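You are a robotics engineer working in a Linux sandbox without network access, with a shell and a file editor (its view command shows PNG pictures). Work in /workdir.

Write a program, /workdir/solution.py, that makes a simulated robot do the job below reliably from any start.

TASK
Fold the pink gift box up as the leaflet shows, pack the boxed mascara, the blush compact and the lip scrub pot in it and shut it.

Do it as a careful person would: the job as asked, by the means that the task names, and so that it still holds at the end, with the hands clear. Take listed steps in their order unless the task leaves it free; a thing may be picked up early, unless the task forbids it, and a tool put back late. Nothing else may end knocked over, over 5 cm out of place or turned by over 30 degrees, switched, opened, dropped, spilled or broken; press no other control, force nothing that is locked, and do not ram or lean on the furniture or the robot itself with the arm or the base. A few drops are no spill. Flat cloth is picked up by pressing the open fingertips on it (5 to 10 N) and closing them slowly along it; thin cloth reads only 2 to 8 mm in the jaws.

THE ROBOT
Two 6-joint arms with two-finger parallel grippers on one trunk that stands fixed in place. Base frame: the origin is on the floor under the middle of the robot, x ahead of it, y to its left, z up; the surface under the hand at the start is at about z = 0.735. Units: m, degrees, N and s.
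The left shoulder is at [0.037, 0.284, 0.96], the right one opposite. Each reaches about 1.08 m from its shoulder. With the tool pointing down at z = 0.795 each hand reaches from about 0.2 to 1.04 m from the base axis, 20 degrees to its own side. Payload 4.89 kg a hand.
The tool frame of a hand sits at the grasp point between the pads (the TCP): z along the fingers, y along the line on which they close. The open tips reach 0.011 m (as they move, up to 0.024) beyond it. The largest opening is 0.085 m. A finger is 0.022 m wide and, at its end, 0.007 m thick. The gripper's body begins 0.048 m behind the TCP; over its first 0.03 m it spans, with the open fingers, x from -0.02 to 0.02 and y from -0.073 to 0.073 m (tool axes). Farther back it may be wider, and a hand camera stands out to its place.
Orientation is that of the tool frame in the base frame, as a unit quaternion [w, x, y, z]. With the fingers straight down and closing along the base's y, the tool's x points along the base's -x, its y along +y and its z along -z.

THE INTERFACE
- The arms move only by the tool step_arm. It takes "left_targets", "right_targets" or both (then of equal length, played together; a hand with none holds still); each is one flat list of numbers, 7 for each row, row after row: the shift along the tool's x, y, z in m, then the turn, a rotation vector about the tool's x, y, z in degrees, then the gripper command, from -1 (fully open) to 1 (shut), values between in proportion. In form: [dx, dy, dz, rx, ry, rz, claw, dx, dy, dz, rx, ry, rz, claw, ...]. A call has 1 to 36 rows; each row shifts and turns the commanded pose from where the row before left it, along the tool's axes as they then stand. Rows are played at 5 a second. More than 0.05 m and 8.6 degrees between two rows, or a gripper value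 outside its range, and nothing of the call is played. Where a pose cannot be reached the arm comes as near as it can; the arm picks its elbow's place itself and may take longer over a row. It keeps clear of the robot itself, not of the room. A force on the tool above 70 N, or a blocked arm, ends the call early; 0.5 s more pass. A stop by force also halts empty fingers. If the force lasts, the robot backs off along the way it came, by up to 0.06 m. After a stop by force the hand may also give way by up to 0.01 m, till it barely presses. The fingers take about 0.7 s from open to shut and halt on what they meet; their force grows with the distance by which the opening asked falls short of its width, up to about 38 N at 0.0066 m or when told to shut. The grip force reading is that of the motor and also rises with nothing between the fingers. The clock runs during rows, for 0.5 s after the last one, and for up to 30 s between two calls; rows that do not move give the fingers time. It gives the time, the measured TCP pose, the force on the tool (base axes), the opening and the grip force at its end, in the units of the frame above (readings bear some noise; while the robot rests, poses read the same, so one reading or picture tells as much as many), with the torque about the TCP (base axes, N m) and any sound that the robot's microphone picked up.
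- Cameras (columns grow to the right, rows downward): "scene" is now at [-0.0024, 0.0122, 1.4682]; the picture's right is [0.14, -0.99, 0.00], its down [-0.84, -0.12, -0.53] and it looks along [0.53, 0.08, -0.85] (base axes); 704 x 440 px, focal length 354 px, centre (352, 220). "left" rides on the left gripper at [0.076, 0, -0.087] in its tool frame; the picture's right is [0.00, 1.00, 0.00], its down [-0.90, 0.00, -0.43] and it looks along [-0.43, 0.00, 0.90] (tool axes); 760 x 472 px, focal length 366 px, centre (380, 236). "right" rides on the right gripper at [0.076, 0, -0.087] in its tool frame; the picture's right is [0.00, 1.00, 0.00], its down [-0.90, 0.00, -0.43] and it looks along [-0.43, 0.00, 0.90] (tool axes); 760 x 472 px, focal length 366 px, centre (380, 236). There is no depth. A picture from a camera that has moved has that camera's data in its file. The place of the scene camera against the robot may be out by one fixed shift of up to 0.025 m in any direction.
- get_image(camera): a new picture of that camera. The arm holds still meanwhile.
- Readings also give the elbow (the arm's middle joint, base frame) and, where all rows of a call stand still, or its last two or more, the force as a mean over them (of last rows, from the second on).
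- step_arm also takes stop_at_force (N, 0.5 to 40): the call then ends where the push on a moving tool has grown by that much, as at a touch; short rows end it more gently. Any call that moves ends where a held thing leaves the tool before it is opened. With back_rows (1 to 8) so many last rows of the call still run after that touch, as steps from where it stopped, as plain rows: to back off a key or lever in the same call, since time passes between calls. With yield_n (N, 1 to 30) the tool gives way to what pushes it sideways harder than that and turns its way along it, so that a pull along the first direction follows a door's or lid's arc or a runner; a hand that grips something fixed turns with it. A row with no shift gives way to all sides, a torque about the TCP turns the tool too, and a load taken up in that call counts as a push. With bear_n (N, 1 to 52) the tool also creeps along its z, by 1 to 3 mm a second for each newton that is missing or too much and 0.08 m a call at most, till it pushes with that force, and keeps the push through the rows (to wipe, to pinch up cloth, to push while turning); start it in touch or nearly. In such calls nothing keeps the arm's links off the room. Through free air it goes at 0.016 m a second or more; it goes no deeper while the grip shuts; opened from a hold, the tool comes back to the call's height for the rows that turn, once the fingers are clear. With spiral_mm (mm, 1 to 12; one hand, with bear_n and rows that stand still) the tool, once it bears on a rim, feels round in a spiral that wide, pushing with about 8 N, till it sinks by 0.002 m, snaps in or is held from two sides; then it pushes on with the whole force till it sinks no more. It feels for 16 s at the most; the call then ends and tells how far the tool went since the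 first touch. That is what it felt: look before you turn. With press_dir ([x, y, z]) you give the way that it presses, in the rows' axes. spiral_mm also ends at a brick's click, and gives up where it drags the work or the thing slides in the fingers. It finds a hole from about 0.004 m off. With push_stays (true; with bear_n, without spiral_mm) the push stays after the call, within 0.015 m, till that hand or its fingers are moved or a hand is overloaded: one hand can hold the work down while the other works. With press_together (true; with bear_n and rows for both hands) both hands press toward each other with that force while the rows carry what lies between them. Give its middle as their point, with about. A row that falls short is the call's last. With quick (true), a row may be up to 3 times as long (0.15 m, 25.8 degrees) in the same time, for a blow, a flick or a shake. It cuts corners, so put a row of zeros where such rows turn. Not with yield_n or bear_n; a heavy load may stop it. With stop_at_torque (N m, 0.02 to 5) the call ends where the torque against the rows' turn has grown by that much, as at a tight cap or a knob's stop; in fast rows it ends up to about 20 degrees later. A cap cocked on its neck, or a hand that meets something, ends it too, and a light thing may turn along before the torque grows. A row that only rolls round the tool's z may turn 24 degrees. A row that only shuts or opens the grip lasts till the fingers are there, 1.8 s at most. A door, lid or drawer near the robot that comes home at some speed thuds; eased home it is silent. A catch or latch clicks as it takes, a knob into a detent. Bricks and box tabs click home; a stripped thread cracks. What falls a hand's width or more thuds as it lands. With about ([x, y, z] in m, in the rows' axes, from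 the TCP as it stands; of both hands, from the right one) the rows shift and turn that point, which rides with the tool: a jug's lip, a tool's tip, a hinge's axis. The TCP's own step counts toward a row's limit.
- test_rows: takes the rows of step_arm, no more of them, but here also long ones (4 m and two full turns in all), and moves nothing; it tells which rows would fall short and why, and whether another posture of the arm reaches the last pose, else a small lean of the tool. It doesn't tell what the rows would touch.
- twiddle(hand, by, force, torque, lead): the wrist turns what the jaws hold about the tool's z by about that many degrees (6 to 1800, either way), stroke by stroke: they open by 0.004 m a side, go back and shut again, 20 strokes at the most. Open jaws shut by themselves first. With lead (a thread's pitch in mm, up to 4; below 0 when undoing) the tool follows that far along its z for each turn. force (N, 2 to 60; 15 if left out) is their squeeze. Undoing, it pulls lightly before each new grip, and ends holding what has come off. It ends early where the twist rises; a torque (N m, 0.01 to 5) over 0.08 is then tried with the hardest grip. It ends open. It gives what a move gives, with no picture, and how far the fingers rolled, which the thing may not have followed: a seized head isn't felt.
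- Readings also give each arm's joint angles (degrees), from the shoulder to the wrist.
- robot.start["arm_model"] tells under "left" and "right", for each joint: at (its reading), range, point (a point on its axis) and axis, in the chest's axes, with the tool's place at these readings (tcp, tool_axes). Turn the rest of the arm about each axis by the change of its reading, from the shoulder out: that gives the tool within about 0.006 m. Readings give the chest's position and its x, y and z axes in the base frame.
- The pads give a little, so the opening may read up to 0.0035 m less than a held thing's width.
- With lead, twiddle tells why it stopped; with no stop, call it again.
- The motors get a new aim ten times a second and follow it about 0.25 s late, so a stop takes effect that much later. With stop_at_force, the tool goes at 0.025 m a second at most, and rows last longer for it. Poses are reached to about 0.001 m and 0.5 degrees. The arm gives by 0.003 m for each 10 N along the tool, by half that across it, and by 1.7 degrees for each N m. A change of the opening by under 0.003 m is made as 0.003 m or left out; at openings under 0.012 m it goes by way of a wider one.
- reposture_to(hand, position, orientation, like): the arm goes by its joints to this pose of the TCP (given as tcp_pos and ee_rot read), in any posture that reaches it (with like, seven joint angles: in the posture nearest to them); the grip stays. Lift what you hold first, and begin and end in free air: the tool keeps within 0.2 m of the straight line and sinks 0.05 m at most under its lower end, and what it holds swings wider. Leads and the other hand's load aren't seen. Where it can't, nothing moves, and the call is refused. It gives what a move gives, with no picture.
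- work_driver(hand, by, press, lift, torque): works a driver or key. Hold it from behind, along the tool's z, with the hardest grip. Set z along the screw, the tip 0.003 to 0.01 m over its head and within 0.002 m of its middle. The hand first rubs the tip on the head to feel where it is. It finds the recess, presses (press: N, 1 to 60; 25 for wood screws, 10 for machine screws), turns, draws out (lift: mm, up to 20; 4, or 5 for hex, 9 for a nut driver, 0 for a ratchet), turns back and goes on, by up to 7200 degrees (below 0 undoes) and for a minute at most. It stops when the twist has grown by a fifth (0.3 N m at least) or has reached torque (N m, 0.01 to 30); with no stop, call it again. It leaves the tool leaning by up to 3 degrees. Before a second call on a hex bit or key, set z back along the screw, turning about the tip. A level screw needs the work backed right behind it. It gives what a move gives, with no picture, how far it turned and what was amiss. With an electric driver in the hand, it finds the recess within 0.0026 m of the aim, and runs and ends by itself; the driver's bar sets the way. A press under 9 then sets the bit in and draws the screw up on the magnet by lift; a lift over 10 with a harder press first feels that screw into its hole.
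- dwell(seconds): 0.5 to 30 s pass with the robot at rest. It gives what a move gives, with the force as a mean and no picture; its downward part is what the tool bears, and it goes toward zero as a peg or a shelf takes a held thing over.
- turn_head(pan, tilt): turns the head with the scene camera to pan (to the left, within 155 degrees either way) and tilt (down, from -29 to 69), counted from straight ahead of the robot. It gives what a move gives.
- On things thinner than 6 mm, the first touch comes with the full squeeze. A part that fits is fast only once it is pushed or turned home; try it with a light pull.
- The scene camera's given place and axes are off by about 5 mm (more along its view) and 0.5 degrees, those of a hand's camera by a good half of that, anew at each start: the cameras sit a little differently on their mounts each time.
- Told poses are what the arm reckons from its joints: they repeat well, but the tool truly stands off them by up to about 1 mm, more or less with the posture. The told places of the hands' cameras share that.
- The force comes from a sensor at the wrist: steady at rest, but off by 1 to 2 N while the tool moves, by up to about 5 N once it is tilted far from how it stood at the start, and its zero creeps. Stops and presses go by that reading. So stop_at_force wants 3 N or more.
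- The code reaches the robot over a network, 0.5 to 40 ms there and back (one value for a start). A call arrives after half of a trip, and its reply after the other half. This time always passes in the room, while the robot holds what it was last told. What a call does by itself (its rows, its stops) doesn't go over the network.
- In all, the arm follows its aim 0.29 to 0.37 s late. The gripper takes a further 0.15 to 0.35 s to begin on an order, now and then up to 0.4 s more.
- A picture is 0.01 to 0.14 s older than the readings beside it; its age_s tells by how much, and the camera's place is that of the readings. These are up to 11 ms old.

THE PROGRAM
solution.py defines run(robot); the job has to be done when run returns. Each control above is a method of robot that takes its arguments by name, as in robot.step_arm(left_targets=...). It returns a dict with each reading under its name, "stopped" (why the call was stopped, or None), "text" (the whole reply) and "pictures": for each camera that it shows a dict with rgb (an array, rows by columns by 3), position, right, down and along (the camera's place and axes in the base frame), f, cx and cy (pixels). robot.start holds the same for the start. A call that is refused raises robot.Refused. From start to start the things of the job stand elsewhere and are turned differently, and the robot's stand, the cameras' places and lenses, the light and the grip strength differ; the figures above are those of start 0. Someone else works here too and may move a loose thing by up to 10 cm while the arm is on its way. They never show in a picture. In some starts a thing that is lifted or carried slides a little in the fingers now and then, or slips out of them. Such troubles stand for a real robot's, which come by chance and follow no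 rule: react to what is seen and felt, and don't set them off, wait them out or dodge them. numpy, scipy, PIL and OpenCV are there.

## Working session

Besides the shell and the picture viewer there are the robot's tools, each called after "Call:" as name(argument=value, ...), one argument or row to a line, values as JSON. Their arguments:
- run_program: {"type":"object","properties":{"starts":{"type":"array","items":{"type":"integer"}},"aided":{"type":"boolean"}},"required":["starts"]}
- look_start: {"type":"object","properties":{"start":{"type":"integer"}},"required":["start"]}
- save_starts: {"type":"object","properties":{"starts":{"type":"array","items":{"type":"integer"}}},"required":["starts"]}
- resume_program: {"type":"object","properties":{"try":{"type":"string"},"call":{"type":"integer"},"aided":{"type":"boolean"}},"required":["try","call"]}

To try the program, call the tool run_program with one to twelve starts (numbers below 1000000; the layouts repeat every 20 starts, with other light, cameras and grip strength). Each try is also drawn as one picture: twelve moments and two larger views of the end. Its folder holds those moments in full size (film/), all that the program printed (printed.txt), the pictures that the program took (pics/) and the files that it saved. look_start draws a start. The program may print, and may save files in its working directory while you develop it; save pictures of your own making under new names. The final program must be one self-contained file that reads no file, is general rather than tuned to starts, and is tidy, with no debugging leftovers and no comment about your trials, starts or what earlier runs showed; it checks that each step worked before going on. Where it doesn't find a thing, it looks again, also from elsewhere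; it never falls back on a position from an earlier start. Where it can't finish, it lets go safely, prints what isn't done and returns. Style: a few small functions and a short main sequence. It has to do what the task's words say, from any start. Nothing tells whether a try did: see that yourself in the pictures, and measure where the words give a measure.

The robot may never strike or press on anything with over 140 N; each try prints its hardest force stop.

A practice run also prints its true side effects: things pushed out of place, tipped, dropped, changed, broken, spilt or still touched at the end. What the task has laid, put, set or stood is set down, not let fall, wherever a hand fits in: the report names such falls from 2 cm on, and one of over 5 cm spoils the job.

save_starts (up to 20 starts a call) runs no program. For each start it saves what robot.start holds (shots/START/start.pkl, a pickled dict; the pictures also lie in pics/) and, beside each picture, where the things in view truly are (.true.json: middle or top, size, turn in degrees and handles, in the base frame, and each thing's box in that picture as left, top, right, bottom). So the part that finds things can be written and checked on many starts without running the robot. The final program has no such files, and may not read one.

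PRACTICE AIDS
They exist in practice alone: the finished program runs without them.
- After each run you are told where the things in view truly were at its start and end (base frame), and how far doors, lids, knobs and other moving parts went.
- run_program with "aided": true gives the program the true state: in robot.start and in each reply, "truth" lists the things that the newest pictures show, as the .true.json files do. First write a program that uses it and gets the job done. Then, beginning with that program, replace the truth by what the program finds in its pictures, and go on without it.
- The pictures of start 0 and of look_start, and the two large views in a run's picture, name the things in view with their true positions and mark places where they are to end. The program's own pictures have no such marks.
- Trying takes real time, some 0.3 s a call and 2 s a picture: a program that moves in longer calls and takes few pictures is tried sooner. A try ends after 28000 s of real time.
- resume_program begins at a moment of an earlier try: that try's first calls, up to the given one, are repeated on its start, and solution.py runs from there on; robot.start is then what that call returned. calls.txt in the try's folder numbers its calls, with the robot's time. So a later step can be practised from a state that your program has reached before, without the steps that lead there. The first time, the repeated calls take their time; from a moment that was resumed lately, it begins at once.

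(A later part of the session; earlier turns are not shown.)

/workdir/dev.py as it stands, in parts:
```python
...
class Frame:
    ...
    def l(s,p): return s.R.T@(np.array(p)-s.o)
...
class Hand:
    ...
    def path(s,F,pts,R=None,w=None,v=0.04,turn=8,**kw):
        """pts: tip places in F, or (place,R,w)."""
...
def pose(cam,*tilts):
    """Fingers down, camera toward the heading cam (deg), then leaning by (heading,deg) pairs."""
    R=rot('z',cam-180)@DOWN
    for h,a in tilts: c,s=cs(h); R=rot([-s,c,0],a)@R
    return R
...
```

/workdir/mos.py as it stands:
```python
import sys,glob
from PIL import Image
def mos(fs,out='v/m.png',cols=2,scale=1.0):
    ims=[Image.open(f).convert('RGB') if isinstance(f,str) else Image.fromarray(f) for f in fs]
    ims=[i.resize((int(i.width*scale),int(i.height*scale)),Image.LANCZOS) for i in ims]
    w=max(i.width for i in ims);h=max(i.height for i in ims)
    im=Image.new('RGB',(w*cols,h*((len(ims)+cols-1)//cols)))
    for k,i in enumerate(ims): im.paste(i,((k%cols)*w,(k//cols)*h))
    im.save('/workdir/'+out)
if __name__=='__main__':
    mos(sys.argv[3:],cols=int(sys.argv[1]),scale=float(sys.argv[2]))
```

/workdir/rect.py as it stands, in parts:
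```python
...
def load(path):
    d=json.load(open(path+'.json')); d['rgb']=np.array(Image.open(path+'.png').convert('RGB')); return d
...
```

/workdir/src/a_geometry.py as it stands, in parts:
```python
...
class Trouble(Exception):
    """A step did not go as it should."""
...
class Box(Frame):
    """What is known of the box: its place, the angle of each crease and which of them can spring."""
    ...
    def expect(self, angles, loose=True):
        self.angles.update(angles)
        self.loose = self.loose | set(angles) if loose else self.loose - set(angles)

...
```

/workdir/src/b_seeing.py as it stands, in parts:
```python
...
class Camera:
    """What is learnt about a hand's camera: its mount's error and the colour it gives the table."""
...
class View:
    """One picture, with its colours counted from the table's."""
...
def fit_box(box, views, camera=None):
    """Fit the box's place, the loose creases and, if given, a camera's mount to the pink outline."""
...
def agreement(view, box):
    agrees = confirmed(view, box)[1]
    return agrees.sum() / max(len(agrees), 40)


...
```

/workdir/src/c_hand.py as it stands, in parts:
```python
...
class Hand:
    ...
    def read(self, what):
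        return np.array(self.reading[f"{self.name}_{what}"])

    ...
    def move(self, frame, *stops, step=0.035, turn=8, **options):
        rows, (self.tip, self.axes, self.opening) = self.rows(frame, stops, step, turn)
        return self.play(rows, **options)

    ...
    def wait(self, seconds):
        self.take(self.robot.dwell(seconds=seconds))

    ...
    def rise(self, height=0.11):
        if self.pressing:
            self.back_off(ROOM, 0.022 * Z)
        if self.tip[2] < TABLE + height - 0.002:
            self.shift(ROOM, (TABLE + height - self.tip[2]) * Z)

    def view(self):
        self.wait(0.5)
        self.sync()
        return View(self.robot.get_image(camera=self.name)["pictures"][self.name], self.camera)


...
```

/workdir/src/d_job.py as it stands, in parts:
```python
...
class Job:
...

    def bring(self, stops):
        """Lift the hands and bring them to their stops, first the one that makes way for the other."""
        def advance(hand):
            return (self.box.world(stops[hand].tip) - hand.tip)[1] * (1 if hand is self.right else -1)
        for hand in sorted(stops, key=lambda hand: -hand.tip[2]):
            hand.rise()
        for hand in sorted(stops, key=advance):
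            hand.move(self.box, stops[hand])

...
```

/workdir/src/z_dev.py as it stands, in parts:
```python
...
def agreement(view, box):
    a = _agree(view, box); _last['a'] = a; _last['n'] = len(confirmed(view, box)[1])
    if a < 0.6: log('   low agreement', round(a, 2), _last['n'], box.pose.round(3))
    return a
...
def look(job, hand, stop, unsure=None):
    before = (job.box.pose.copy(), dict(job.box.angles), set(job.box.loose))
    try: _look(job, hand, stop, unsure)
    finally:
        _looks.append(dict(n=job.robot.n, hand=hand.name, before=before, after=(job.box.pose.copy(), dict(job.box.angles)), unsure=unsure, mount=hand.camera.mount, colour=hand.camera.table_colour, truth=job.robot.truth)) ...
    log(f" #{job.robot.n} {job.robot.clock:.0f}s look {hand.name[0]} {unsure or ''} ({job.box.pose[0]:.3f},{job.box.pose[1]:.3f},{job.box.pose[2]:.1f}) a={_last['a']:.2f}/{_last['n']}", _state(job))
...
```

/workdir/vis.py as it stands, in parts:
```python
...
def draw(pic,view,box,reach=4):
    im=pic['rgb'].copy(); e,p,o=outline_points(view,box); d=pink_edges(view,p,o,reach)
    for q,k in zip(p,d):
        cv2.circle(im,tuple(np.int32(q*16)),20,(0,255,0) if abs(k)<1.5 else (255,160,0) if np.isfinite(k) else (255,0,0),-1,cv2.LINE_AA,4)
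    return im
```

```bash
cd /workdir; cat src/e_steps.py
```

```text
# ---------------------------------------------------------------- folding

ON_BASE, ON_BASE_ASIDE = Stop(vec(0, 0.02, CARD), FROM_BACK), Stop(vec(0, 0.048, CARD), attitude(180, (90, 35)))
ON_LID, ON_LID_ASIDE = Stop(vec(0, 0.2, CARD), FROM_BACK), Stop(vec(0, 0.2, CARD), attitude(180, (90, 25), (0, 8)))
ON_LID_FROM_FRONT = Stop(vec(0, 0.165, CARD), FROM_FRONT)
ON_WALL = Stop(vec(0, -0.066, 0.053), attitude(-90, (-90, 12)))

SEE_BASE, SEE_LID = Stop(vec(0, -0.09, 0.14), FROM_FRONT), Stop(vec(0, 0.07, 0.14), FROM_FRONT)
SEE_FRONT, SEE_FLAP = Stop(vec(0.01, -0.11, 0.16), UPRIGHT), Stop(vec(0.01, 0.27, 0.16), UPRIGHT)


def until(job, what, done, attempt, tries=4):
    """Repeat an attempt, backing off after any trouble, until the check passes."""
    for _ in range(tries):
        try:
            attempt()
            if done():
                return
        except Trouble as trouble:
            print(f"{what}: {trouble}")
            for hand in (job.left, job.right):
                hand.rise()
    raise Trouble(f"{what} did not work")


def pry(hand, box, hinge, out, length, axes):
    """Push on the edge of a flat panel and lift it by friction."""
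    edge = hinge + out * (length + 0.0115)
    hand.move(box, Stop(edge + 0.1 * Z, axes), Stop(edge + 0.008 * Z))
    if not hand.move(box, Stop(edge - 0.003 * Z), step=0.0007, stop_at_force=3):
        raise Trouble("the table was not felt beside the card")
    hand.shift(box, -0.004 * out - 0.0003 * Z, step=0.001)

    def on_edge():
        return np.linalg.norm(hand.where(box) - hinge - 0.0065 * out) > length - 0.008
    for _ in range(3):
        hand.press(box, -out, 13, np.zeros((3, 3)))
        if hand.force(box) @ out > 8.5 or not on_edge():
            break
    for angle in range(0, 48, 12):
        if on_edge():
            arc = [length * swing(out, Z, angle + 3 * k) for k in range(5)]
            hand.press(box, -swing(out, Z, angle + 4), 13, np.diff(arc, axis=0))
    hand.back_off(box, 0.025 * out, 0.006)
    hand.rise()


def over_fold_path(part, axes, aside, radius, end):
    """The fingertip's way from under a raised edge to a deep fold, and back out: three lists of stops."""
    scale, floor = part.length / 0.0495, girth(axes, Z) + 0.001

    def at(out, up, share=1):
        return Stop(part.hinge + part.out * out + Z * (floor + up) + aside * share, axes)

    def on(angle):
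        c, s = cos_sin(angle)
        return at(radius * c + 0.0015 * s + 0.0065, radius * s - 0.0015 * c + 0.0005)
    approach = [at(part.length + 0.02, 0.09, 0), at(part.length + 0.02, 0.03, 0), at(part.length + 0.016, 0, 0)]
    lift = [at(0.0125 + out * scale, up * scale, share) for out, up, share in
            ((0.045, 0.001, 0), (0.038, 0.016, 0), (0.025, 0.027, 0.5), (0.008, 0.03, 1), (0, 0.03, 1))]
    return approach, lift + [on(110), on(130)], [on(140), on(end)], [on(angle) for angle in (140, 110, 90, 75)] + [at(0.03, 0.04)]


def over_fold(hand, box, path):
    """Fold a panel far beyond upright and hold it there, so that it springs back to stand."""
    approach, lift, deep, back = path
    hand.move(box, *approach, step=0.02)
    hand.move(box, *lift, step=0.005)
    hand.move(box, *deep, step=0.002)
    hand.wait(8)
    hand.move(box, *back, step=0.006)
    hand.rise()


def lift_edge(job, holder, grip, see, name, axes, path=()):
    """Pry a flat panel up far enough for a fingertip to get under its edge."""
    box, worker, part = job.box, job.other(holder), PANELS[name]
    hinge, length = (vec(0, -0.119, 0), 0.052) if name == "inner wall" else (part.hinge, part.length)
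    path = [see, Stop(hinge + part.out * (length + 0.02), axes), *path]

    def attempt():
        job.secure(holder, grip, path)
        pry(worker, box, hinge, part.out, length, axes)
        box.expect({"wall top": 12, name: 14} if name == "inner wall" else {name: 25})
        job.look(worker, see, name)
    until(job, f"lifting the {name}", lambda: box.angles[name] + box.angles[part.parent] > 15, attempt)


def stand_up(job, holder, grip, see, name, path, expected, least):
    """Over-fold a lifted panel until it stands at no less than the least angle."""
    box, worker = job.box, job.other(holder)

    def attempt():
        if box.angles[name] < 12:
            lift_edge(job, holder, grip, see, name, path[0][0].axes)
        job.secure(holder, grip, [see, *path[0], *path[2]])
        over_fold(worker, box, path)
        box.expect(expected)
        job.look(worker, see, name)
    until(job, f"folding the {name}", lambda: box.angles[name] > least, attempt)


def fold_sides(job):
    for side in ("left", "right"):
        name = f"{side} side"
        path = over_fold_path(PANELS[name], FROM_FRONT, -0.03 * Y, 0.03, 167)
        expected = {name: 89, f"{side} front ear": -30, f"{side} back ear": -30}
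        stand_up(job, job.left, ON_BASE, SEE_BASE, name, path, expected, 84)


def ear_stop(sx, sy, angle, gap=0.0, up=0.0):
    """The fingertip low behind an ear that stands at an angle."""
    c, s = cos_sin(angle)
    along, normal = vec(-sx * s, sy * c, 0), vec(sx * c, sy * s, 0)
    heading, lean = (180, 25) if sy < 0 else (270 - sx * (90 - max(angle, 0)), 9 * max(s, 0))
    axes = attitude(heading, (90 * sy, lean), (0, sx * min(0, 14 * c)))
    height = 0.007 + up + girth(axes, Z) + np.interp(angle, [0, 45, 90, 150], [0, 0.003, 0.002, 0])
    return Stop(vec(sx * 0.084, sy * 0.0633, height) + 0.044 * along + normal * (0.0015 + girth(axes, normal) + gap), axes)


def fold_ear(job, sx, sy):
    box, hand, name = job.box, job.right, f"{'left' if sx < 0 else 'right'} {'front' if sy < 0 else 'back'} ear"
    grip, force, see = (ON_BASE, 35, SEE_BASE) if sy < 0 else (ON_LID_ASIDE, 25, Stop(vec(0, 0, 0.14), FROM_FRONT))
    approach = [ear_stop(sx, sy, -42, 0.008, 0.08), ear_stop(sx, sy, -42, 0.008)]
    sweep = [ear_stop(sx, sy, angle) for angle in np.linspace(-28, 154, 17)]
    back = [ear_stop(sx, sy, angle) for angle in (134, 114, 94, 74)] + [ear_stop(sx, sy, 74, 0.004, 0.07)]

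    def attempt():
        job.secure(job.left, grip, [see, *approach, *sweep[::2]], force)
        hand.move(box, *approach, step=0.025)
        hand.move(box, *sweep, step=0.008)
        hand.wait(7)
        hand.move(box, *back, step=0.015)
        box.expect({name: 88})
        job.look(hand, see, name)
    until(job, f"folding the {name}", lambda: box.angles[name] > 75, attempt)


def fold_ears(job):
    for sx, sy in ((1, -1), (-1, -1), (-1, 1), (1, 1)):
        fold_ear(job, sx, sy)


def square_side(job, sx):
    """Push a side upright, as the front wall only rolls over ears that stand square."""
    axes = attitude(180, (-90, 20))
    outside_wall = Stop(vec(sx * 0.112, -0.02, 0.036), axes)
    job.secure(job.left, ON_BASE_ASIDE, [SEE_FRONT, outside_wall])
    job.right.move(job.box, above(outside_wall), outside_wall, step=0.025)
    job.right.move(job.box, Stop(vec(sx * 0.0955, -0.02, 0.036)), step=0.003)
    job.right.move(job.box, outside_wall, step=0.004)
    job.right.rise()


def wall_stops(*keys):
    return [Stop(vec(0, y, z), attitude(180, (-90, lean)), opening) for y, z, lean, opening in keys]


# The ways that raise the front wall, roll it over the ears and squeeze it, as y, z, lean and opening.
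RAISE = wall_stops((-0.19, 0.035, 20, 0), (-0.188, 0.0035, 20, 0), (-0.174, 0.0035, 20, 0), (-0.164, 0.019, 20, 0), (-0.151, 0.038, 20, 0))
ROLL = wall_stops((-0.13, 0.062, 25, 0), (-0.101, 0.079, 30, 0.01), (-0.0723, 0.0735, 35, 0.03), (-0.053, 0.0576, 35, 0.04),
                  (-0.0493, 0.041, 28, 0.044), (-0.049, 0.0326, 20, 0.042), (-0.051, 0.0245, 12, 0.037))
SQUEEZE = wall_stops((-0.0535, 0.017, 8, 0.031), (-0.056, 0.011, 3, 0.025), (-0.059, 0.0135, 3, 0.004),
                     (-0.061, 0.015, 5, 0), (-0.0625, 0.016, 5, 0), (-0.0625, 0.016, 5, 0), (-0.0625, 0.014, 0, 0), (-0.0625, 0.012, -2, 0), (-0.0625, 0.012, -2, 0))


def follow_wall(hand, box, stops):
    """Follow a way along the front wall unless it jams, then open and rise."""
    hand.move(box, above(stops[0]), stops[0], step=0.02)
    try:
        for stop in stops[1:]:
            for _ in range(3):
                with suppress(Slipped):
                    hand.move(box, stop, step=0.004, turn=2)
                    break
            if np.linalg.norm(hand.force(box)) > 28:
                raise Trouble("the front wall jams")
    finally:
        opened = Stop(box.local(hand.tip), None, 0.035)
        with suppress(Slipped):
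            hand.move(box, opened, opened, opened)
        with suppress(Slipped):
            hand.move(box, above(opened), step=0.015)
        hand.rise()


def roll_wall(job):
    box, hand = job.box, job.right
    for sx, name in ((1, "right side"), (-1, "left side")):
        if box.angles[name] < 87:
            square_side(job, sx)
    if box.angles["wall top"] + box.angles["inner wall"] < 15:
        lift_edge(job, job.left, ON_BASE_ASIDE, SEE_FRONT, "inner wall", UPRIGHT, RAISE)
    job.secure(job.left, ON_BASE_ASIDE, [SEE_FRONT, *RAISE, *ROLL, *SQUEEZE])
    try:
        wall = box.angles["front wall"]
        follow_wall(hand, box, RAISE * bool(wall < 30) + ROLL * bool(wall < 70) + SQUEEZE)
    finally:
        box.expect({"front wall": 89, "wall top": 78, "inner wall": 101})
        job.look(hand, SEE_FRONT, "front wall")
    if box.angles["front wall"] > 70:
        job.hold(hand, Stop(vec(0, -0.061, 0.053), UPRIGHT), 5)
        hand.press(box, -Z, 25, np.zeros((10, 3)))
        hand.rise()
    else:
        box.expect({"wall top": 50, "inner wall": 50})


def fold_front_wall(job):
    job.right.heard = ""
    until(job, "locking the front wall", lambda: job.right.heard.count("click") > 1, lambda: roll_wall(job))
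    square = ("front wall", "wall top", "inner wall", "left side", "right side", "left front ear", "right front ear")
    job.box.expect(dict.fromkeys(square, 90.0), loose=False)


def flap_grip(wall, flap, opening=0.0, along=0.026):
    """The fingers on the flap's faces, with the back wall and flap at the given angles."""
    tip = vec(0, 0.0666, CARD / 2) + 0.1724 * swing(Y, Z, wall) + along * swing(Y, Z, wall + flap)
    return Stop(tip, attitude(180, (-90, wall + flap - 90)), opening)


def pinch(hand, box, grip):
    hand.move(box, grip._replace(opening=0.015), grip, grip, grip, grip)
    if not 0.001 < hand.read("gripper_width") < 0.006:
        hand.move(box, grip._replace(opening=0.03))
        raise Trouble("the flap is not between the fingers")


def fold_back_wall(job):
    """Raise the back wall by the flap, then lay the lid down again to fold its wings and flap on the table."""
    box, hand = job.box, job.left
    lift_edge(job, job.right, ON_LID_FROM_FRONT, SEE_FLAP, "flap", UPRIGHT)
    approach = [Stop(vec(0, y, z), attitude(180, (90, 55)), 0.03) for y, z in ((0.285, 0.1), (0.285, 0.021), (0.258, 0.021))]
    up = [flap_grip(*angles) for angles in ((20, 25), (33, 20), (45, 15), (58, 10), (70, 5), (84, 3), (97, 0))]
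    down = [flap_grip(*angles) for angles in ((80, 5), (65, 10), (50, 15), (35, 20), (20, 30), (10, 35), (0, 40))]

    def attempt():
        job.secure(job.right, ON_WALL, [SEE_FLAP, *approach, *up], 25)
        hand.move(box, *approach, step=0.012)
        pinch(hand, box, flap_grip(1, 34))
        hand.move(box, *up, up[-1], up[-1], *down, step=0.012)
        hand.wait(3)
        job.right.rise()
        job.hold(job.right, ON_LID_FROM_FRONT, 35)
        hand.move(box, *[flap_grip(0, 45, 0.02)] * 3, flap_grip(0, 45, 0.02, 0.06), step=0.012)
        hand.rise()
    until(job, "raising the back wall", lambda: True, attempt)


def fold_lid_parts(job):
    path = over_fold_path(PANELS["flap"], UPRIGHT, 0 * X, 0.026, 147)
    stand_up(job, job.right, ON_LID_FROM_FRONT, SEE_FLAP, "flap", path, {"flap": 84}, 79)
    job.right.rise()
    job.right.move(job.box, SEE_LID)
    for name in ("left wing", "right wing"):
        path = over_fold_path(PANELS[name], FROM_FRONT, -0.01 * Y, 0.026, 172)
        stand_up(job, job.left, ON_LID, SEE_LID, name, path, {name: 98}, 90)


def lid_stop(wall, lid, lean, along=0.1, gap=0.0):
    """The fingertip on the lid's outer face, with the back wall and lid at the given angles."""
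    axes, normal = attitude(180, (90, lean)), swing(Y, Z, wall + lid - 90)
    on_lid = vec(0, 0.0666, CARD / 2) + 0.049 * swing(Y, Z, wall) + along * swing(Y, Z, wall + lid)
    return Stop(on_lid + normal * (CARD / 2 + girth(axes, normal) + gap), axes)


LID_UP = [lid_stop(*key) for key in ((20, 0, 50, 0.108), (35, 0, 50, 0.108), (60, 0, 40, 0.105), (90, 0, 35, 0.105), (90, 10, 35))]
LID_OVER = [lid_stop(90, lid, lean) for lid, lean in ((25, 35), (40, 40), (50, 40))]
LID_IN = [lid_stop(90, lid, 40) for lid in (55, 60, 65, 70, 74, 78, 81)]
SEE_OPEN_LID = Stop(vec(0.01, 0.27, 0.22), attitude(180, (90, 20)))


def stand_back_wall(job):
    """Lift the lid by its flap, get a fingertip under it and push the back wall up."""
    box, hand = job.box, job.left
    under = [Stop(vec(0, y, z), attitude(180, (90, lean))) for y, z, lean in ((0.27, 0.13, 20), (0.27, 0.05, 50), (0.25, 0.012, 50), (0.225, 0.012, 50))]
    lifts = [flap_grip(wall, flap, 0, 0.018) for wall, flap in ((10, 85), (20, 85), (30, 85), (42, 85))]

    def attempt():
        job.secure(job.right, ON_WALL, [SEE_FLAP, *lifts, *under, *LID_UP, *LID_OVER, *LID_IN], 25)
        hand.move(box, flap_grip(0, 88, 0.03, 0.08), flap_grip(0, 88, 0.03, 0.018), step=0.02)
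        pinch(hand, box, flap_grip(0, 88, 0, 0.018))
        hand.move(box, *lifts, step=0.008)
        hand.wait(3)
        hand.move(box, *[flap_grip(wall, 90, 0, 0.018) for wall in (30, 22, 14)], step=0.008)
        hand.move(box, *[flap_grip(14, 90, 0.02, 0.018)] * 3, flap_grip(14, 90, 0.02, 0.06), step=0.01)
        hand.move(box, *under, step=0.015)
        hand.move(box, *LID_UP, step=0.008)
        hand.wait(5)
        hand.move(box, *[lid_stop(wall, 0, 45, 0.105) for wall in (80, 65, 50, 40)], Stop(vec(0, 0.27, 0.1)), step=0.012)
        box.expect({"back wall": 50, "lid": 8})
        job.look(hand, SEE_OPEN_LID, "back wall")
    until(job, "standing the back wall", lambda: box.angles["back wall"] > 35, attempt)


# ---------------------------------------------------------------- packing

def locate(job, item):
    """Look for an item where it was last, then over the tray, the box and the table between them."""
    hand, tray, box = job.right, job.around.tray, job.box
    allowed = outside(job.around.leaflet.local(PLAN), LEAFLET + (0.005, 0.06)) > 0
    spots = [job.places[item.name].origin, tray.origin, box.origin, (tray.origin + box.origin) / 2, tray.origin - 0.15 * Y]
    for spot, height in zip(spots, (0.2, 0.26, 0.26, 0.26, 0.26)):
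        hand.move(ROOM, Stop(vec(np.clip(spot[0] + 0.02, 0.37, 0.45 if height > 0.22 else 0.7), spot[1], height), UPRIGHT))
        view = hand.view()
        for other in ITEMS:
            place = find_item(other, view, allowed)
            job.places[other.name] = place or job.places[other.name]
            if other is item:
                found = place
        if found:
            return found
    raise Trouble(f"the {item.name} was not found")


def is_packed(box, item, place):
    """Whether the item lies in the box, out of the way of the wings and flap."""
    ends = box.local(place.world(vec((1, 1, 0), (1, -1, 0), (-1, 1, 0), (-1, -1, 0)) * (*(item.half - item.corner), 0)))
    return np.all(outside(ends - 0.005 * Y, vec(0.071, 0.055)) < -item.corner)


def grasps(job, item, place):
    """Ways to take the item, best first: its frame, turned as the fingers meet it, and their lean."""
    width = item.half[1] + 0.012
    pads = vec(*[(x, y, 0) for x in (-0.011, 0, 0.011) for y in (-width, width)])

    def cost(way):
        frame, lean = way
        tips = frame.world(pads)
        gaps = [outside(job.places[other.name].local(tips), other.half, other.corner) for other in ITEMS if other is not item]
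        gaps += [abs(outside(job.around.tray.local(tips), TRAY)), abs(outside(job.box.local(tips), vec(0.084, 0.063))) - 0.01]
        return 10000 * max(0, 0.014 - np.min(gaps)) + abs(wrap(frame.pose[2] - 200)) + 10 * abs(lean)
    yaws = range(0, 360, 15) if item.corner else (place.pose[2], place.pose[2] + 180)
    return sorted([(Frame(*place.pose[:2], yaw), lean) for yaw in yaws for lean in (0, 12, -12, 22, -22)], key=cost)


def carry(job, item, place):
    """Take the item with a light grip and set it down on the floor of the box."""
    hand, goal = job.right, Frame(*job.box.world((*item.goal, 0))[:2], job.box.pose[2] + item.heading)
    width = 2 * item.half[1]
    for frame, lean in grasps(job, item, place):
        axes = attitude(0, (0, lean))
        grip = Stop(Z * (0.011 + girth(axes, Z) / 2), axes, width + 0.014)
        if all(in_reach(end, {hand: [above(grip), grip, above(grip)]}) for end in (frame, goal)):
            break
    else:
        raise Trouble(f"the {item.name} is out of reach")
    hand.move(frame, above(grip), above(grip, 0.04))
    if hand.move(frame, grip, step=0.004, stop_at_force=4):
        raise Trouble(f"the fingers met something over the {item.name}")
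    grip = grip._replace(opening=width - 0.003)
    try:
        hand.move(frame, grip, grip, grip, grip, grip)
        if hand.read("grasp_force") < 6:
            raise Trouble(f"the {item.name} is not between the fingers")
        hand.move(frame, above(grip, 0.085), step=0.015)
        hand.move(goal, above(grip, 0.085), step=0.02)
        hand.move(goal, above(grip, 0.032), step=0.012)
        hand.move(goal, above(grip, grip.tip[2] - 0.005), step=0.001, stop_at_force=3)
        job.places[item.name] = goal
    finally:
        loosened = Stop(ROOM.local(hand.tip), None, width + 0.007)
        hand.move(ROOM, loosened, loosened, loosened, loosened)
        hand.shift(ROOM, 0.04 * Z, step=0.012)
        hand.rise(0.15)


def pack(job):
    job.right.rise()
    for item in ITEMS:
        def attempt():
            job.look(job.right, Stop(vec(0, -0.08, 0.18), ON_WALL.axes))
            place = locate(job, item)
            if not is_packed(job.box, item, place):
                carry(job, item, place)
        until(job, f"packing the {item.name}", lambda: is_packed(job.box, item, locate(job, item)), attempt, 5)


# ---------------------------------------------------------------- shutting

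def shut(job):
    """Bring the lid over while the right fingertip holds the box and guides the flap in, then press it home."""
    box, left, right = job.box, job.left, job.right
    job.look(right, above(ON_WALL, 0.13))
    job.hold(right, ON_WALL, 25)
    job.look(left, SEE_OPEN_LID)
    left.move(box, Stop(vec(0, 0.27, 0.1), LID_UP[1].axes), lid_stop(35, 0, 50, 0.108), step=0.02)
    left.move(box, *LID_UP[2:], *LID_OVER, step=0.008)
    for stop in LID_IN:
        left.move(box, stop, step=0.003, stop_at_force=14)
    right.back_off(box, 0.009 * Z, 0.003)
    backstop = attitude(-90, (-90, 25))
    right.move(box, Stop(vec(0, -0.088, 0.06), backstop), Stop(vec(0, -0.088, 0.035)), Stop(vec(0, -0.079, 0.035)), step=0.01)
    left.press(box, -Z, 8, np.zeros((14, 3)))
    left.press(box, -Z, 8, [-0.001 * Y] * 12)
    left.wait(8)
    left.back_off(box, 0.012 * Z, 0.001)
    right.shift(box, vec(0, -0.03, 0.03))
    left.rise(0.16)
    box.expect({"back wall": 88, "lid": 90, "flap": 88, "left wing": 95, "right wing": 95})
    job.park(left)
    job.look(right, SEE_BASE, "lid")


STEPS = (("finding the box", survey), ("turning the blank", turn_blank), ("the sides", fold_sides), ("the ears", fold_ears),
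         ("the front wall", fold_front_wall), ("the back wall", fold_back_wall), ("the wings and flap", fold_lid_parts),
         ("standing the lid up", stand_back_wall), ("packing", pack), ("shutting the lid", shut))


def run(robot):
    job = Job(robot)
    for number, (_, step) in enumerate(STEPS):
        try:
            step(job)
        except (Trouble, robot.Refused) as trouble:
            print(f"Stopped: {trouble}. Not done: {', '.join(name for name, _ in STEPS[number:])}.")
            break
    for hand in (job.left, job.right):
        with suppress(Trouble, robot.Refused):
            hand.rise(0.16)
```

```bash
cd /workdir; cat build.py; cat lg.py; cat x_slide.py; python build.py dev v=1 resume=047_start19:5
```

```text
import sys,glob
mode=sys.argv[1]; opt=dict(a.split('=') for a in sys.argv[2:])
s=''.join(open(f).read() for f in sorted(glob.glob('/workdir/src/[a-y]_*.py')))
if mode=='dev':
    res=opt.get('resume'); res=(res.split(':')[0],int(res.split(':')[1])) if res else None
    s+=f"\n\nVERBOSE={int(opt.get('v',0))}; LAST={int(opt.get('last',99))}; RESUME={res!r}\n"+open('/workdir/src/z_dev.py').read()
    if 'exp' in opt: s+='\n'+open(opt['exp']).read()
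    if res:
        import pickle; print('resume at call',pickle.load(open(f'/workdir/runs/{res[0]}/states.pkl','rb'))[res[1]]['n'])
compile(s,'solution.py','exec'); open('/workdir/solution.py','w').write(s); print(len(s.split('\n')),'lines')
import sys,re
# lg.py run from to [v]  : compact log
d=sys.argv[1]; a=int(sys.argv[2]); b=int(sys.argv[3]); v=len(sys.argv)>4
n=0
for l in open(f'/workdir/runs/{d}/log.txt'):
    m=re.search(r'#(\d+)',l)
    if m: n=int(m.group(1))
    if not a<=n<=b: continue
    if l.startswith('      #') and not v: continue
    if v and (' wait ' in l): continue
    l=l.strip()
    if ' look ' in l:
        l=re.sub(r' (\w+)=(-?\d+)/(-?\d+)',lambda m: m.group(0) if abs(int(m.group(2))-int(m.group(3)))>4 else '',l)
    l=re.sub(r'\[ +','[',l); l=re.sub(r' +',' ',l); l=re.sub(r' w0.0 g3\d\.\d','',l); l=l.replace('; the commanded pose is now the measured one','')
    print(l[:230])
def _true(job):
    F = _dev.true_frame({'truth': job.robot.truth}); return vec(F.o[0], F.o[1], F.yaw)
_take = Hand.take
def take(h, reply):
    if _spy[0]: log('     ', h.name, 'F', h.read('contact_force'), '->', reply[h.name+'_contact_force'], reply[h.name+'_tcp_pos'])
    return _take(h, reply)
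Hand.take = take; _spy = [0]
def exp(job):
    job.bring({job.left: above(SLIDE_LEFT), job.right: SEE_LID}); job.look(job.right, SEE_LID)
    for d, force, count in [((0.03,0,0),8,None),((0,0,-10),8,None),((-0.03,0,0),20,None),((0,0,10),20,None),((0,0.03,0),8,None),((0,0,-10),4,None),((0,-0.03,0),20,None),((0,0,10),12,20),((0.02,0.04,-20),30,None)]:
        t0 = _true(job); job.box.put(*t0)
        _slide(job, Frame(*(t0 + d)), force, count)
        log('EXP', d, force, count, ((_true(job) - t0) * (1000, 1000, 1)).round(1), job.robot.reading if 0 else '')
STEPS = (STEPS[0], ('exp', exp))
resume at call 293
1250 lines
```

Call:
resume_program(
  try="047_start19",
  call=293,
  aided=true,
)

```text
start 19: the program ran to its end; ended at 802 s after 261 calls; force stops 0; side effects: none; picture: runs/054_start19/film.png
truly, at the start (base frame, m): pink gift box middle [0.432, 0.113, 0.736], turned 10.0 degrees; boxed mascara middle [0.445, -0.16, 0.749], turned 102.0 degrees; pink gift box inside top [0.431, 0.114, 0.738], turned 10.0 degrees; blush compact middle [0.522, -0.163, 0.748], turned 85.0 degrees; lip scrub pot middle [0.593, -0.129, 0.749], turned 106.0 degrees; gift box leaflet middle [0.724, 0.186, 0.868], turned -92.0 degrees; pink gift box right back ear middle [0.522, 0.221, 0.736], turned to 0.0 degrees (shut 90.0, open 0.0); pink gift box right side middle [0.539, 0.132, 0.736], turned to -0.0 degrees (shut 90.0, open 0.0); pink gift box back wall middle [0.415, 0.202, 0.736], turned to -0.0 degrees (shut 90.0, open 0.0); pink gift box right lid wing middle [0.496, 0.308, 0.736], turned to 0.0 degrees (shut 90.0, open 0.0); spares tray middle [0.523, -0.151, 0.743], turned 97.0 degrees; pink gift box lid middle [0.4, 0.287, 0.736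], turned to -0.0 degrees (shut 90.0, open 0.0); pink gift box right front ear middle [0.555, 0.041, 0.736], turned to -0.0 degrees (shut 90.0, open 0.0); pink gift box front wall middle [0.448, 0.023, 0.736], turned to -0.0 degrees (shut 90.0, open 0.0); pink gift box wall top middle [0.453, -0.005, 0.736], turned to -0.0 degrees (shut 90.0, open 0.0); pink gift box inner wall middle [0.458, -0.032, 0.736], turned to 0.0 degrees (shut 90.0, open 0.0)
truly, at the end (base frame, m): pink gift box middle [0.446, 0.156, 0.736], turned 1.0 degrees; boxed mascara middle [0.445, -0.16, 0.749], turned 102.0 degrees; pink gift box inside top [0.446, 0.158, 0.738], turned 1.0 degrees; blush compact middle [0.522, -0.163, 0.748], turned 85.0 degrees; lip scrub pot middle [0.593, -0.129, 0.749], turned 106.0 degrees; pink gift box lid flap middle [0.441, 0.394, 0.778], turned to 82.3 degrees (shut 90.0, open 0.0); pink gift box lid middle [0.442, 0.333, 0.75], turned to 0.0 degrees (shut 90.0, open 0.0); pink gift box left lid wing middle [0.344, 0.333, 0.751], turned to 0.2 degrees (shut 90.0, open 0.0); pink gift box right lid wing middle [0.54, 0.338, 0.751], turned to 0.1 degrees (shut 90.0, open 0.0); pink gift box back wall middle [0.444, 0.247, 0.74], turned to 7.1 degrees (shut 90.0, open 0.0); pink gift box left back ear middle [0.388, 0.218, 0.761], turned to 90.4 degrees (shut 90.0, open 0.0); pink gift box right back ear middle [0.501, 0.221, 0.761], turned to 90.4 degrees (shut 90.0, open 0.0); pink gift box wall top middle [0.447, 0.093, 0.786], turned to 89.6 degrees (shut 90.0, open 0.0); pink gift box left side middle [0.362, 0.155, 0.761], turned to 90.0 degrees (shut 90.0, open 0.0); pink gift box right side middle [0.53, 0.158, 0.761], turned to 89.2 degrees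 (shut 90.0, open 0.0); pink gift box front wall middle [0.447, 0.089, 0.761], turned to 89.4 degrees (shut 90.0, open 0.0)
truly, parts that move: pink gift box right back ear turns from 90 (shut) to 0 (open) degrees: 0 at the start, -27.9 to 153.9 on the way, 90.4 at the end; pink gift box right side turns from 90 (shut) to 0 (open) degrees: -0 at the start, -0 to 146.8 on the way, 89.2 at the end; pink gift box back wall turns from 90 (shut) to 0 (open) degrees: -0 at the start, -0 to 7.1 on the way, 7.1 at the end; pink gift box right lid wing turns from 90 (shut) to 0 (open) degrees: 0 at the start, 0 to 0.1 on the way, 0.1 at the end; pink gift box lid turns from 90 (shut) to 0 (open) degrees: -0 at the start, -0.1 to 5.6 on the way, 0 at the end; pink gift box right front ear turns from 90 (shut) to 0 (open) degrees: -0 at the start, -27.9 to 151 on the way, 89.6 at the end; pink gift box front wall turns from 90 (shut) to 0 (open) degrees: -0 at the start, -0 to 90.5 on the way, 89.4 at the end; pink gift box wall top turns from 90 (shut) to 0 (open) degrees: -0 at the start, -0 to 97.5 on the way, 89.6 at the end
lifting the left wing: the box is not to be seen as it should be
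lifting the left wing: the box is not to be seen as it should be
lifting the left wing: the box is not to be seen as it should be
lifting the left wing: the box is not to be seen as it should be
folding the left wing: lifting the left wing did not work
lifting the left wing: the box is not to be seen as it should be
lifting the left wing: the box is not to be seen as it should be
lifting the left wing: the box is not to be seen as it should be
lifting the left wing: the box is not to be seen as it should be
folding the left wing: lifting the left wing did not work
lifting the left wing: the box is not to be seen as it should be
lifting the left wing: the box is not to be seen as it should be
lifting the left wing: the box is not to be seen as it should be
lifting the left wing: the box is not to be seen as it should be
folding the left wing: lifting the left wing did not work
lifting the left wing: the box is not to be seen as it should be
lifting the left wing: the box is not to be seen as it should be
lifting the left wing: the box is not to be seen as it should be
lifting the left wing: the box is not to be seen as it should be
folding the left wing: lifting the left wing did not work
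FAILED in 6 Trouble('folding the left wing did not work')
```

```bash
cd /workdir; python lg.py 054_start19 293 420 v | head -90; ls runs/054_start19/pics | head -30
```

```text
== 5 the back wall #293 0s real 0s
#294 l move [-2.1 33.8 14.4] F[0.5 0.7 -0.4] RS=89 LS=90 RFE=90 LFE=90 RBE=90 LBE=90 FW=89 WT=90 IW=90
#295 l move [-2. 34.3 110.9] F[-0.4 0.9 0.5]
#296 l move [9.8 270.5 160.3] F[0.5 0.3 0.2]
#297 r move [-0.9 164.8 110.7] F[1. 1.3 -0.4]
#298 l move [9.9 270.5 160.5] F[0.1 -0. 0.5]
#300 497s look l (0.445,0.155,0.8) a=0.91/238 err(0.1,0.4,-0.4)
#302 r move [-1. 164.6 11.8] F[1.3 1. -0.7]
#303 r press [-1. 164.9 6.9] F[-5.3 -6.7 34.2]
#304 l move [9.6 269.2 160. ] F[-0.2 0.8 -0.6]
#306 504s look l (0.445,0.155,0.7) a=0.87/217 err(-0.4,0.5,-0.3)
#308 l move [-0.9 291.2 7.9] F[-0.2 0.5 0.8]
#309 l move [-0.1 290.8 0.2] F[-0.5 0.9 2.1]
#310 l move [-0.6 287.3 0.4] F[-1.1 1.3 2.1]
#311 l press [-0.7 284.4 -0. ] F[-2.4 8. 1.9]
#312 l press [-0.7 284. -0. ] F[-2.6 11. 1.8]
#313 l press [-0.7 282.7 8.5] F[-2.5 12.7 -0.3] FL=12
#314 l press [-0.7 280.2 16.1] F[-2.4 12.2 0.8] FL=23
#315 l press [-0.9 275.4 23.7] F[-3.2 11.5 3.4] FL=36
#316 l press [-0.8 269.3 30.7] F[-2.8 10.9 6.3] FL=50
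#317 l move [-0.7 291. 28.7] F[0.7 0.1 0.5] FL=21
#318 l move [-0.3 291.4 109.5] F[0.2 0.6 0.1]
#319 l move [10.4 270. 159.1] F[0.3 1. -0.1]
#321 525s look l flap (0.445,0.155,0.7) a=0.86/206 err(-0.4,0.4,-0.3)
#322 r move [-0.9 165.1 11.2] F[0.7 0.7 -1.6]
#323 r move [-1.1 164.8 110.2] F[0.8 1.8 -1.4]
#324 r move [-0.3 -66.3 110.2] F[0.7 0.7 -0.8]
#325 l move [10.1 270.5 160.6] F[0.2 0.7 0.4]
#326 l move [10. 270.4 160.5] F[0.2 0.6 0.4]
#328 535s look l (0.447,0.154,1.1) a=0.84/290 err(1.9,-0.2,-0.0)
#330 r move [-0.7 -66.2 62.6] F[0.4 1.2 -0.9]
#331 r press [-1. -65.4 51.4] F[-4.4 0.5 24.7]
#332 l move [9.1 270.6 159.9] F[0.8 1. 0.1]
#334 540s look l (0.446,0.154,1.1) a=0.87/284 err(1.6,-0.2,-0.0)
#336 l move [0. 256.8 21.3] F[-0.2 2. 0.8] w0.0304 g0.5
#337 l move [0.1 257. 19.4] F[0. -2.8 1.2] w0.0027 g37.4 LID=2 FL=32
#339 l move [0.3 257.7 18.9] F[1. 0.7 2.3] w0.003 g38.2 LID=-0 FL=38
#341 r move [-0.1 -66.5 62.9] F[1.1 1.2 -0.6]
#342 r move [-0.6 -66.8 110.2] F[1.2 1.2 -1.2]
#343 r move [0.6 165.5 12. ] F[1.6 0.6 -1.2] BW=5
#344 r press [0.6 165.8 7.3] F[-5.7 -6.2 33.7] FL=40
#345 l move [0.6 279.9 43.9] F[0. 1.3 1. ] w0.0201 g0.0 FL=16
#346 l move [0.3 280.2 110. ] F[0.1 0.8 0.6] w0.0201 g0.1
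== 6 the wings and flap #346 574s real 142s
#347 l move [11.2 269. 159.9] F[0.2 1.3 0. ]
#349 577s look l (0.445,0.157,0.8) a=0.83/216 err(-0.2,0.2,-0.2)
#351 l move [0.2 294.7 1.2] F[0.1 0.6 1. ]
#352 l move [0.6 230.8 23. ] F[0.8 3.6 0.5] FL=125
#353 l move [0.4 224.8 18.5] F[-0.9 3.2 2.9] FL=139
#355 l move [0.1 268.3 41.3] F[0.3 0.7 -0.1] FL=82
#356 l move [-0. 268.5 110.8] F[0.7 1.1 -0.2]
#357 l move [9.9 270. 160.6] F[-0.2 1. -0.5]
#359 601s look l flap (0.445,0.155,0.5) a=0.73/192 err(-1.1,-1.6,-0.7) LBE=85/90
#360 r move [1.1 164.1 10.4] F[1.8 1.5 -1.1]
#361 r move [1.2 163.9 110.4] F[1.9 0.9 -1.3] BW=7
#362 r move [-0.6 69.3 139.6] F[1.2 1.4 -1.3]
#363 r move [-0.3 69.5 139.5] F[1.4 1.4 -1.2]
#364 l move [-1. 200.1 110.7] F[0.5 0.8 0.8]
#365 r move [-0.3 69.4 139.5] F[1.2 1.3 -0.9]
low agreement 0.49 251 [0.446 0.154 1.401]
#368 r move [0.3 69.6 250.2] F[1.3 0.9 -1.6]
low agreement 0.45 281 [0.446 0.174 -0.05 ]
low agreement 0.44 277 [0.445 0.167 -0.796]
#375 l move [-1.2 200.4 110.7] F[0.3 0.7 0.7]
#376 r move [0.1 70.3 140.7] F[1.5 1.1 -0.8]
#377 r move [0.1 70.2 140.7] F[1.6 1. -1. ]
low agreement 0.3 245 [0.445 0.185 -0.812]
#380 r move [0.2 69.8 249.4] F[1.9 0.8 -1.3]
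low agreement 0.4 278 [0.444 0.165 -0.932]
low agreement 0.46 277 [0.443 0.161 -0.794]
#387 r move [-0.1 69.8 140.4] F[1.2 1. -0.7]
#388 l move [-0.9 200.4 110.7] F[0.3 0.5 0.6]
#389 r move [0. 69.8 140.5] F[1.1 0.9 -0.6]
low agreement 0.44 259 [0.446 0.154 1.4 ]
#392 r move [-0.3 70.5 250.3] F[1.2 1.4 -1.4]
low agreement 0.45 280 [0.445 0.162 -0.504]
low agreement 0.44 280 [0.445 0.162 -0.372]
#399 r move [0.1 70.3 140.2] F[1.6 1.4 -1. ]
#400 l move [-0.9 200.4 110.7] F[0.5 0.5 0.6]
#401 r move [0.2 70.2 139.9] F[1.2 1.5 -1.1]
low agreement 0.43 258 [0.446 0.154 1.346]
#404 r move [1. 70.8 250.3] F[1.4 1.3 -1.6]
low agreement 0.4 277 [0.444 0.166 -0.954]
low agreement 0.41 280 [0.444 0.166 -0.991]
#411 r move [-0.4 69.9 139.8] F[1.4 1.9 -0.7]
#412 l move [-0.9 200.4 110.7] F[0.1 0.6 0.7]
#413 r move [-0.4 69.9 139.9] F[1.5 1.7 -0.6]
low agreement 0.32 242 [0.445 0.185 -0.808]
#416 r move [0.3 70.1 250.1] F[2. 1. -1.4]
low agreement 0.47 280 [0.445 0.163 -0.465]
339_right.json
339_right.png
347_left.json
347_left.png
353_left.json
353_left.png
369_left.json
369_left.png
376_left.json
376_left.png
382_left.json
382_left.png
399_left.json
399_left.png
409_left.json
409_left.png
418_right.json
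418_right.png
421_right.json
421_right.png
423_right.json
423_right.png
425_right.json
425_right.png
430_right.json
430_right.png
433_right.json
433_right.png
435_right.json
435_right.png
```

View /workdir/runs/054_start19/film.png

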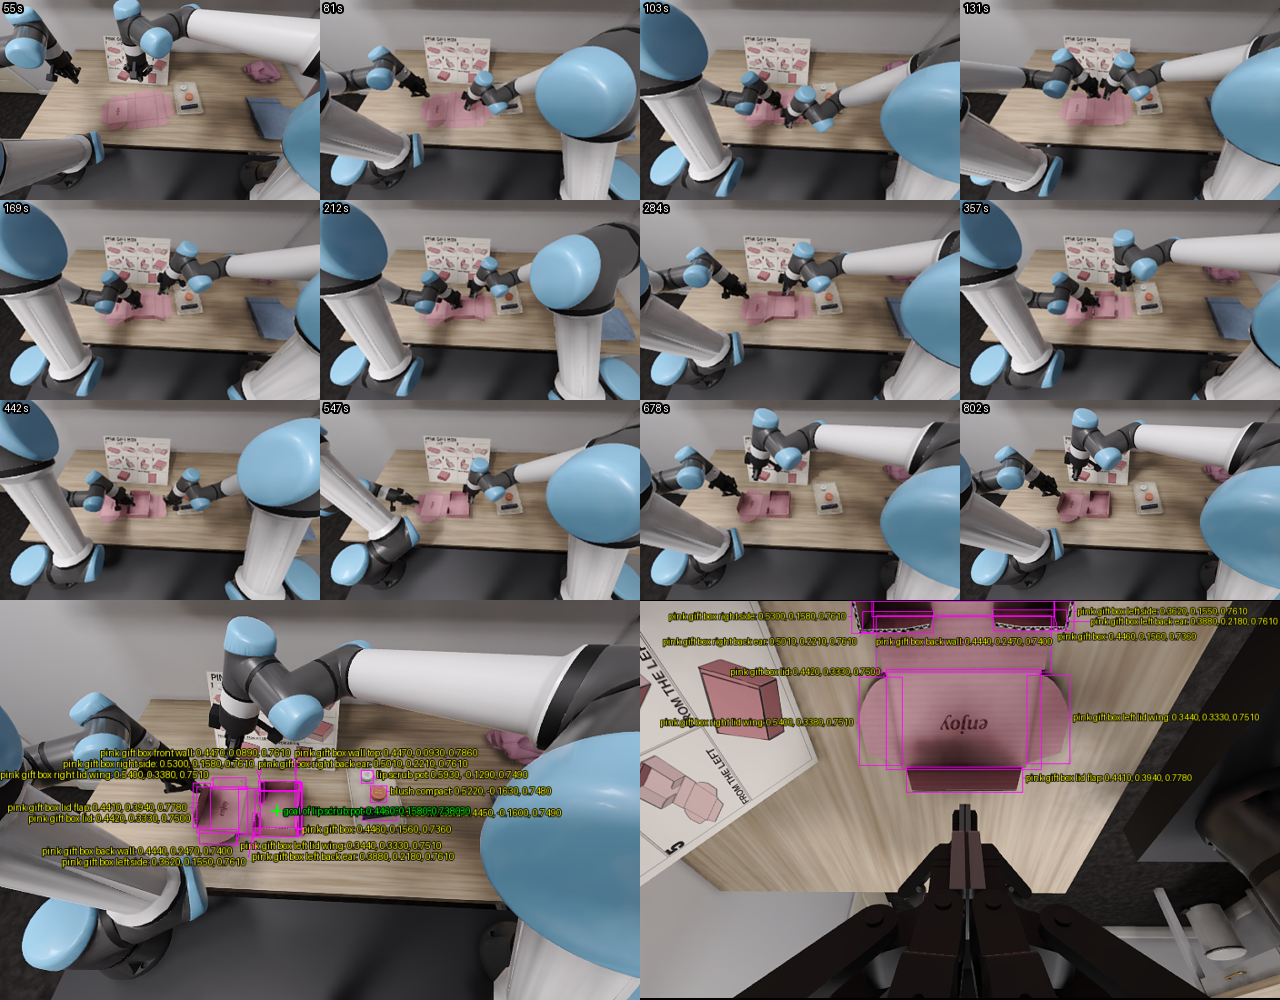

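```bash
cd /workdir; sed -n 330,345p runs/054_start19/calls.txt | cut -c1-260; cat vis.py | head -60
```

```text
330 536.5 s step_arm
331 538.3 s step_arm
332 539.1 s step_arm
333 540.1 s dwell
334 540.1 s get_image
335 540.6 s test_rows
336 544.6 s step_arm
337 546.6 s step_arm
338 554.4 s step_arm
339 560.2 s step_arm
340 563.7 s dwell
341 565.0 s step_arm
342 566.0 s step_arm
343 568.6 s step_arm
344 570.4 s step_arm
345 573.1 s step_arm
import pickle,numpy as np,cv2,sys,time,glob
for f in sorted(glob.glob('/workdir/src/[ab]_*.py')): exec(open(f).read())
from dev import true_frame
from mos import mos
def draw(pic,view,box,reach=4):
    im=pic['rgb'].copy(); e,p,o=outline_points(view,box); d=pink_edges(view,p,o,reach)
    for q,k in zip(p,d):
        cv2.circle(im,tuple(np.int32(q*16)),20,(0,255,0) if abs(k)<1.5 else (255,160,0) if np.isfinite(k) else (255,0,0),-1,cv2.LINE_AA,4)
    return im
```

```bash
cd /workdir; cat runs/054_start19/pics/418_right.json | head -c 600; echo; ls runs/054_start19/pics | tr '\n' ' ' | cut -c1-400; cat >> vis.py <<'EOF'
import json
from PIL import Image
def picture(path):
    j=json.load(open(path[:-4]+'.json')); j['rgb']=np.array(Image.open(path).convert('RGB')); return j
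def looks(run):
    """pairs each logged look with its last picture"""
    L=pickle.load(open(f'/workdir/runs/{run}/looks.pkl','rb')); return L
EOF
python - <<'EOF'
import pickle
L=pickle.load(open('/workdir/runs/054_start19/looks.pkl','rb'))
print([(l['n'],l['hand'][0]) for l in L])
EOF
```

```text
{"position": [0.4443, 0.111, 0.9474], "right": [-1.0, -0.0056, 0.0006], "down": [-0.0033, 0.6741, 0.7386], "along": [-0.0045, 0.7386, -0.6741], "f": 365.7, "cx": 380.0, "cy": 236.0, "age_s": 0.044}
339_right.json 339_right.png 347_left.json 347_left.png 353_left.json 353_left.png 369_left.json 369_left.png 376_left.json 376_left.png 382_left.json 382_left.png 399_left.json 399_left.png 409_left.json 409_left.png 418_right.json 418_right.png 421_right.json 421_right.png 423_right.json 423_right.png 425_right.json 425_right.png 430_right.json 430_right.png 433_right.json 433_right.png 435_righ
[(300, 'l'), (306, 'l'), (321, 'l'), (328, 'l'), (334, 'l'), (349, 'l'), (359, 'l'), (374, 'r'), (386, 'r'), (398, 'r'), (410, 'r'), (422, 'r'), (434, 'r'), (446, 'r'), (458, 'r'), (470, 'r'), (482, 'r'), (494, 'r'), (506, 'r'), (518, 'r'), (530, 'r'), (542, 'r'), (554, 'r')]
```

```bash
cd /workdir; cat > t.py <<'EOF'
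from vis import *
L=looks('054_start19'); l=L[7]
cam=Camera(); cam.mount=l['mount']; cam.table_colour=l['colour']
ims=[]
for f in ('418','421'):
  pic=picture(f'runs/054_start19/pics/{f}_right.png'); v=View(pic,cam)
  for bw,lid in ((0,0),(4,0),(7,0),(5,-5)):
    b=Box(*l['before'][0],l['before'][1]); b.loose=set(l['before'][2]); b.expect({'back wall':bw,'lid':lid})
    t=time.time(); fit_box(b,[v]); print(f,bw,lid,b.pose.round(4),{k:round(b.angles[k],1) for k in b.loose},round(agreement(v,b),2),round(time.time()-t,2))
  ims.append(draw(pic,v,b))
Image.fromarray(np.hstack(ims)).save('v/a.png')
EOF
python t.py
```

```text
418 0 0 [0.4464 0.1544 1.3076] {'back wall': np.float64(5.4), 'right back ear': np.float64(90.8), 'lid': np.float64(2.6), 'left back ear': np.float64(91.3), 'flap': np.float64(80.0)} 0.93 0.43
418 4 0 [0.4464 0.1544 1.2924] {'back wall': np.float64(5.8), 'right back ear': np.float64(90.8), 'lid': np.float64(1.9), 'left back ear': np.float64(91.3), 'flap': np.float64(80.0)} 0.94 0.44
418 7 0 [0.4464 0.1544 1.2932] {'back wall': np.float64(6.0), 'right back ear': np.float64(90.8), 'lid': np.float64(1.7), 'left back ear': np.float64(91.3), 'flap': np.float64(80.0)} 0.94 0.39
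418 5 -5 [0.4464 0.1544 1.2864] {'back wall': np.float64(6.0), 'right back ear': np.float64(90.8), 'lid': np.float64(1.7), 'left back ear': np.float64(91.3), 'flap': np.float64(80.0)} 0.95 0.22
421 0 0 [0.4466 0.1545 1.3205] {'back wall': np.float64(4.8), 'right back ear': np.float64(91.0), 'lid': np.float64(3.7), 'left back ear': np.float64(91.1), 'flap': np.float64(80.3)} 0.91 0.19
421 4 0 [0.4466 0.1546 1.3161] {'back wall': np.float64(5.2), 'right back ear': np.float64(91.1), 'lid': np.float64(3.1), 'left back ear': np.float64(91.2), 'flap': np.float64(80.4)} 0.94 0.17
421 7 0 [0.4466 0.1545 1.3209] {'back wall': np.float64(5.6), 'right back ear': np.float64(91.0), 'lid': np.float64(2.4), 'left back ear': np.float64(91.2), 'flap': np.float64(80.5)} 0.95 0.18
421 5 -5 [0.4466 0.1545 1.3154] {'back wall': np.float64(5.9), 'right back ear': np.float64(91.0), 'lid': np.float64(2.0), 'left back ear': np.float64(91.1), 'flap': np.float64(80.6)} 0.93 0.2
```

```bash
cd /workdir; python - <<'EOF'
import re
p='src/e_steps.py'; s=open(p).read()
s=s.replace('''        hand.move(box, *up, up[-1], up[-1], *down, step=0.012)
        hand.wait(3)
        job.right.rise()
''','''        hand.move(box, *up, step=0.012)
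        hand.wait(2)
        hand.move(box, *down, step=0.012)
        hand.wait(3)
        box.expect({"back wall": 5, "lid": 0, "flap": 18})
        job.right.rise()
''')
s=s.replace('''            for hand in (job.left, job.right):
                hand.rise()
    raise Trouble(f"{what} did not work")''','''            with suppress(Trouble):
                job.lift_hands()
    raise Trouble(f"{what} did not work")''')
open(p,'w').write(s)
p='src/d_job.py'; s=open(p).read()
s=s.replace('''        for hand in sorted(stops, key=lambda hand: -hand.tip[2]):
            hand.rise()
        for hand in sorted(stops, key=advance):''','''        self.lift_hands()
        for hand in sorted(stops, key=advance):''')
s=s.replace('''    def bring(self, stops):''','''    def lift_hands(self):
        for hand in sorted((self.left, self.right), key=lambda hand: -hand.tip[2]):
            hand.rise()

    def bring(self, stops):''')
open(p,'w').write(s)
p='src/z_dev.py'; s=open(p).read()
s=s.replace("unsure=unsure, mount","unsure=unsure, eye=_last.get('eye'), mount").replace("_last['a'] = a;","_last['a'] = a; _last['eye'] = view.told_eye;")
open(p,'w').write(s)
EOF
python build.py dev v=1 resume=047_start19:5
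```

```text
resume at call 293
1256 lines
```

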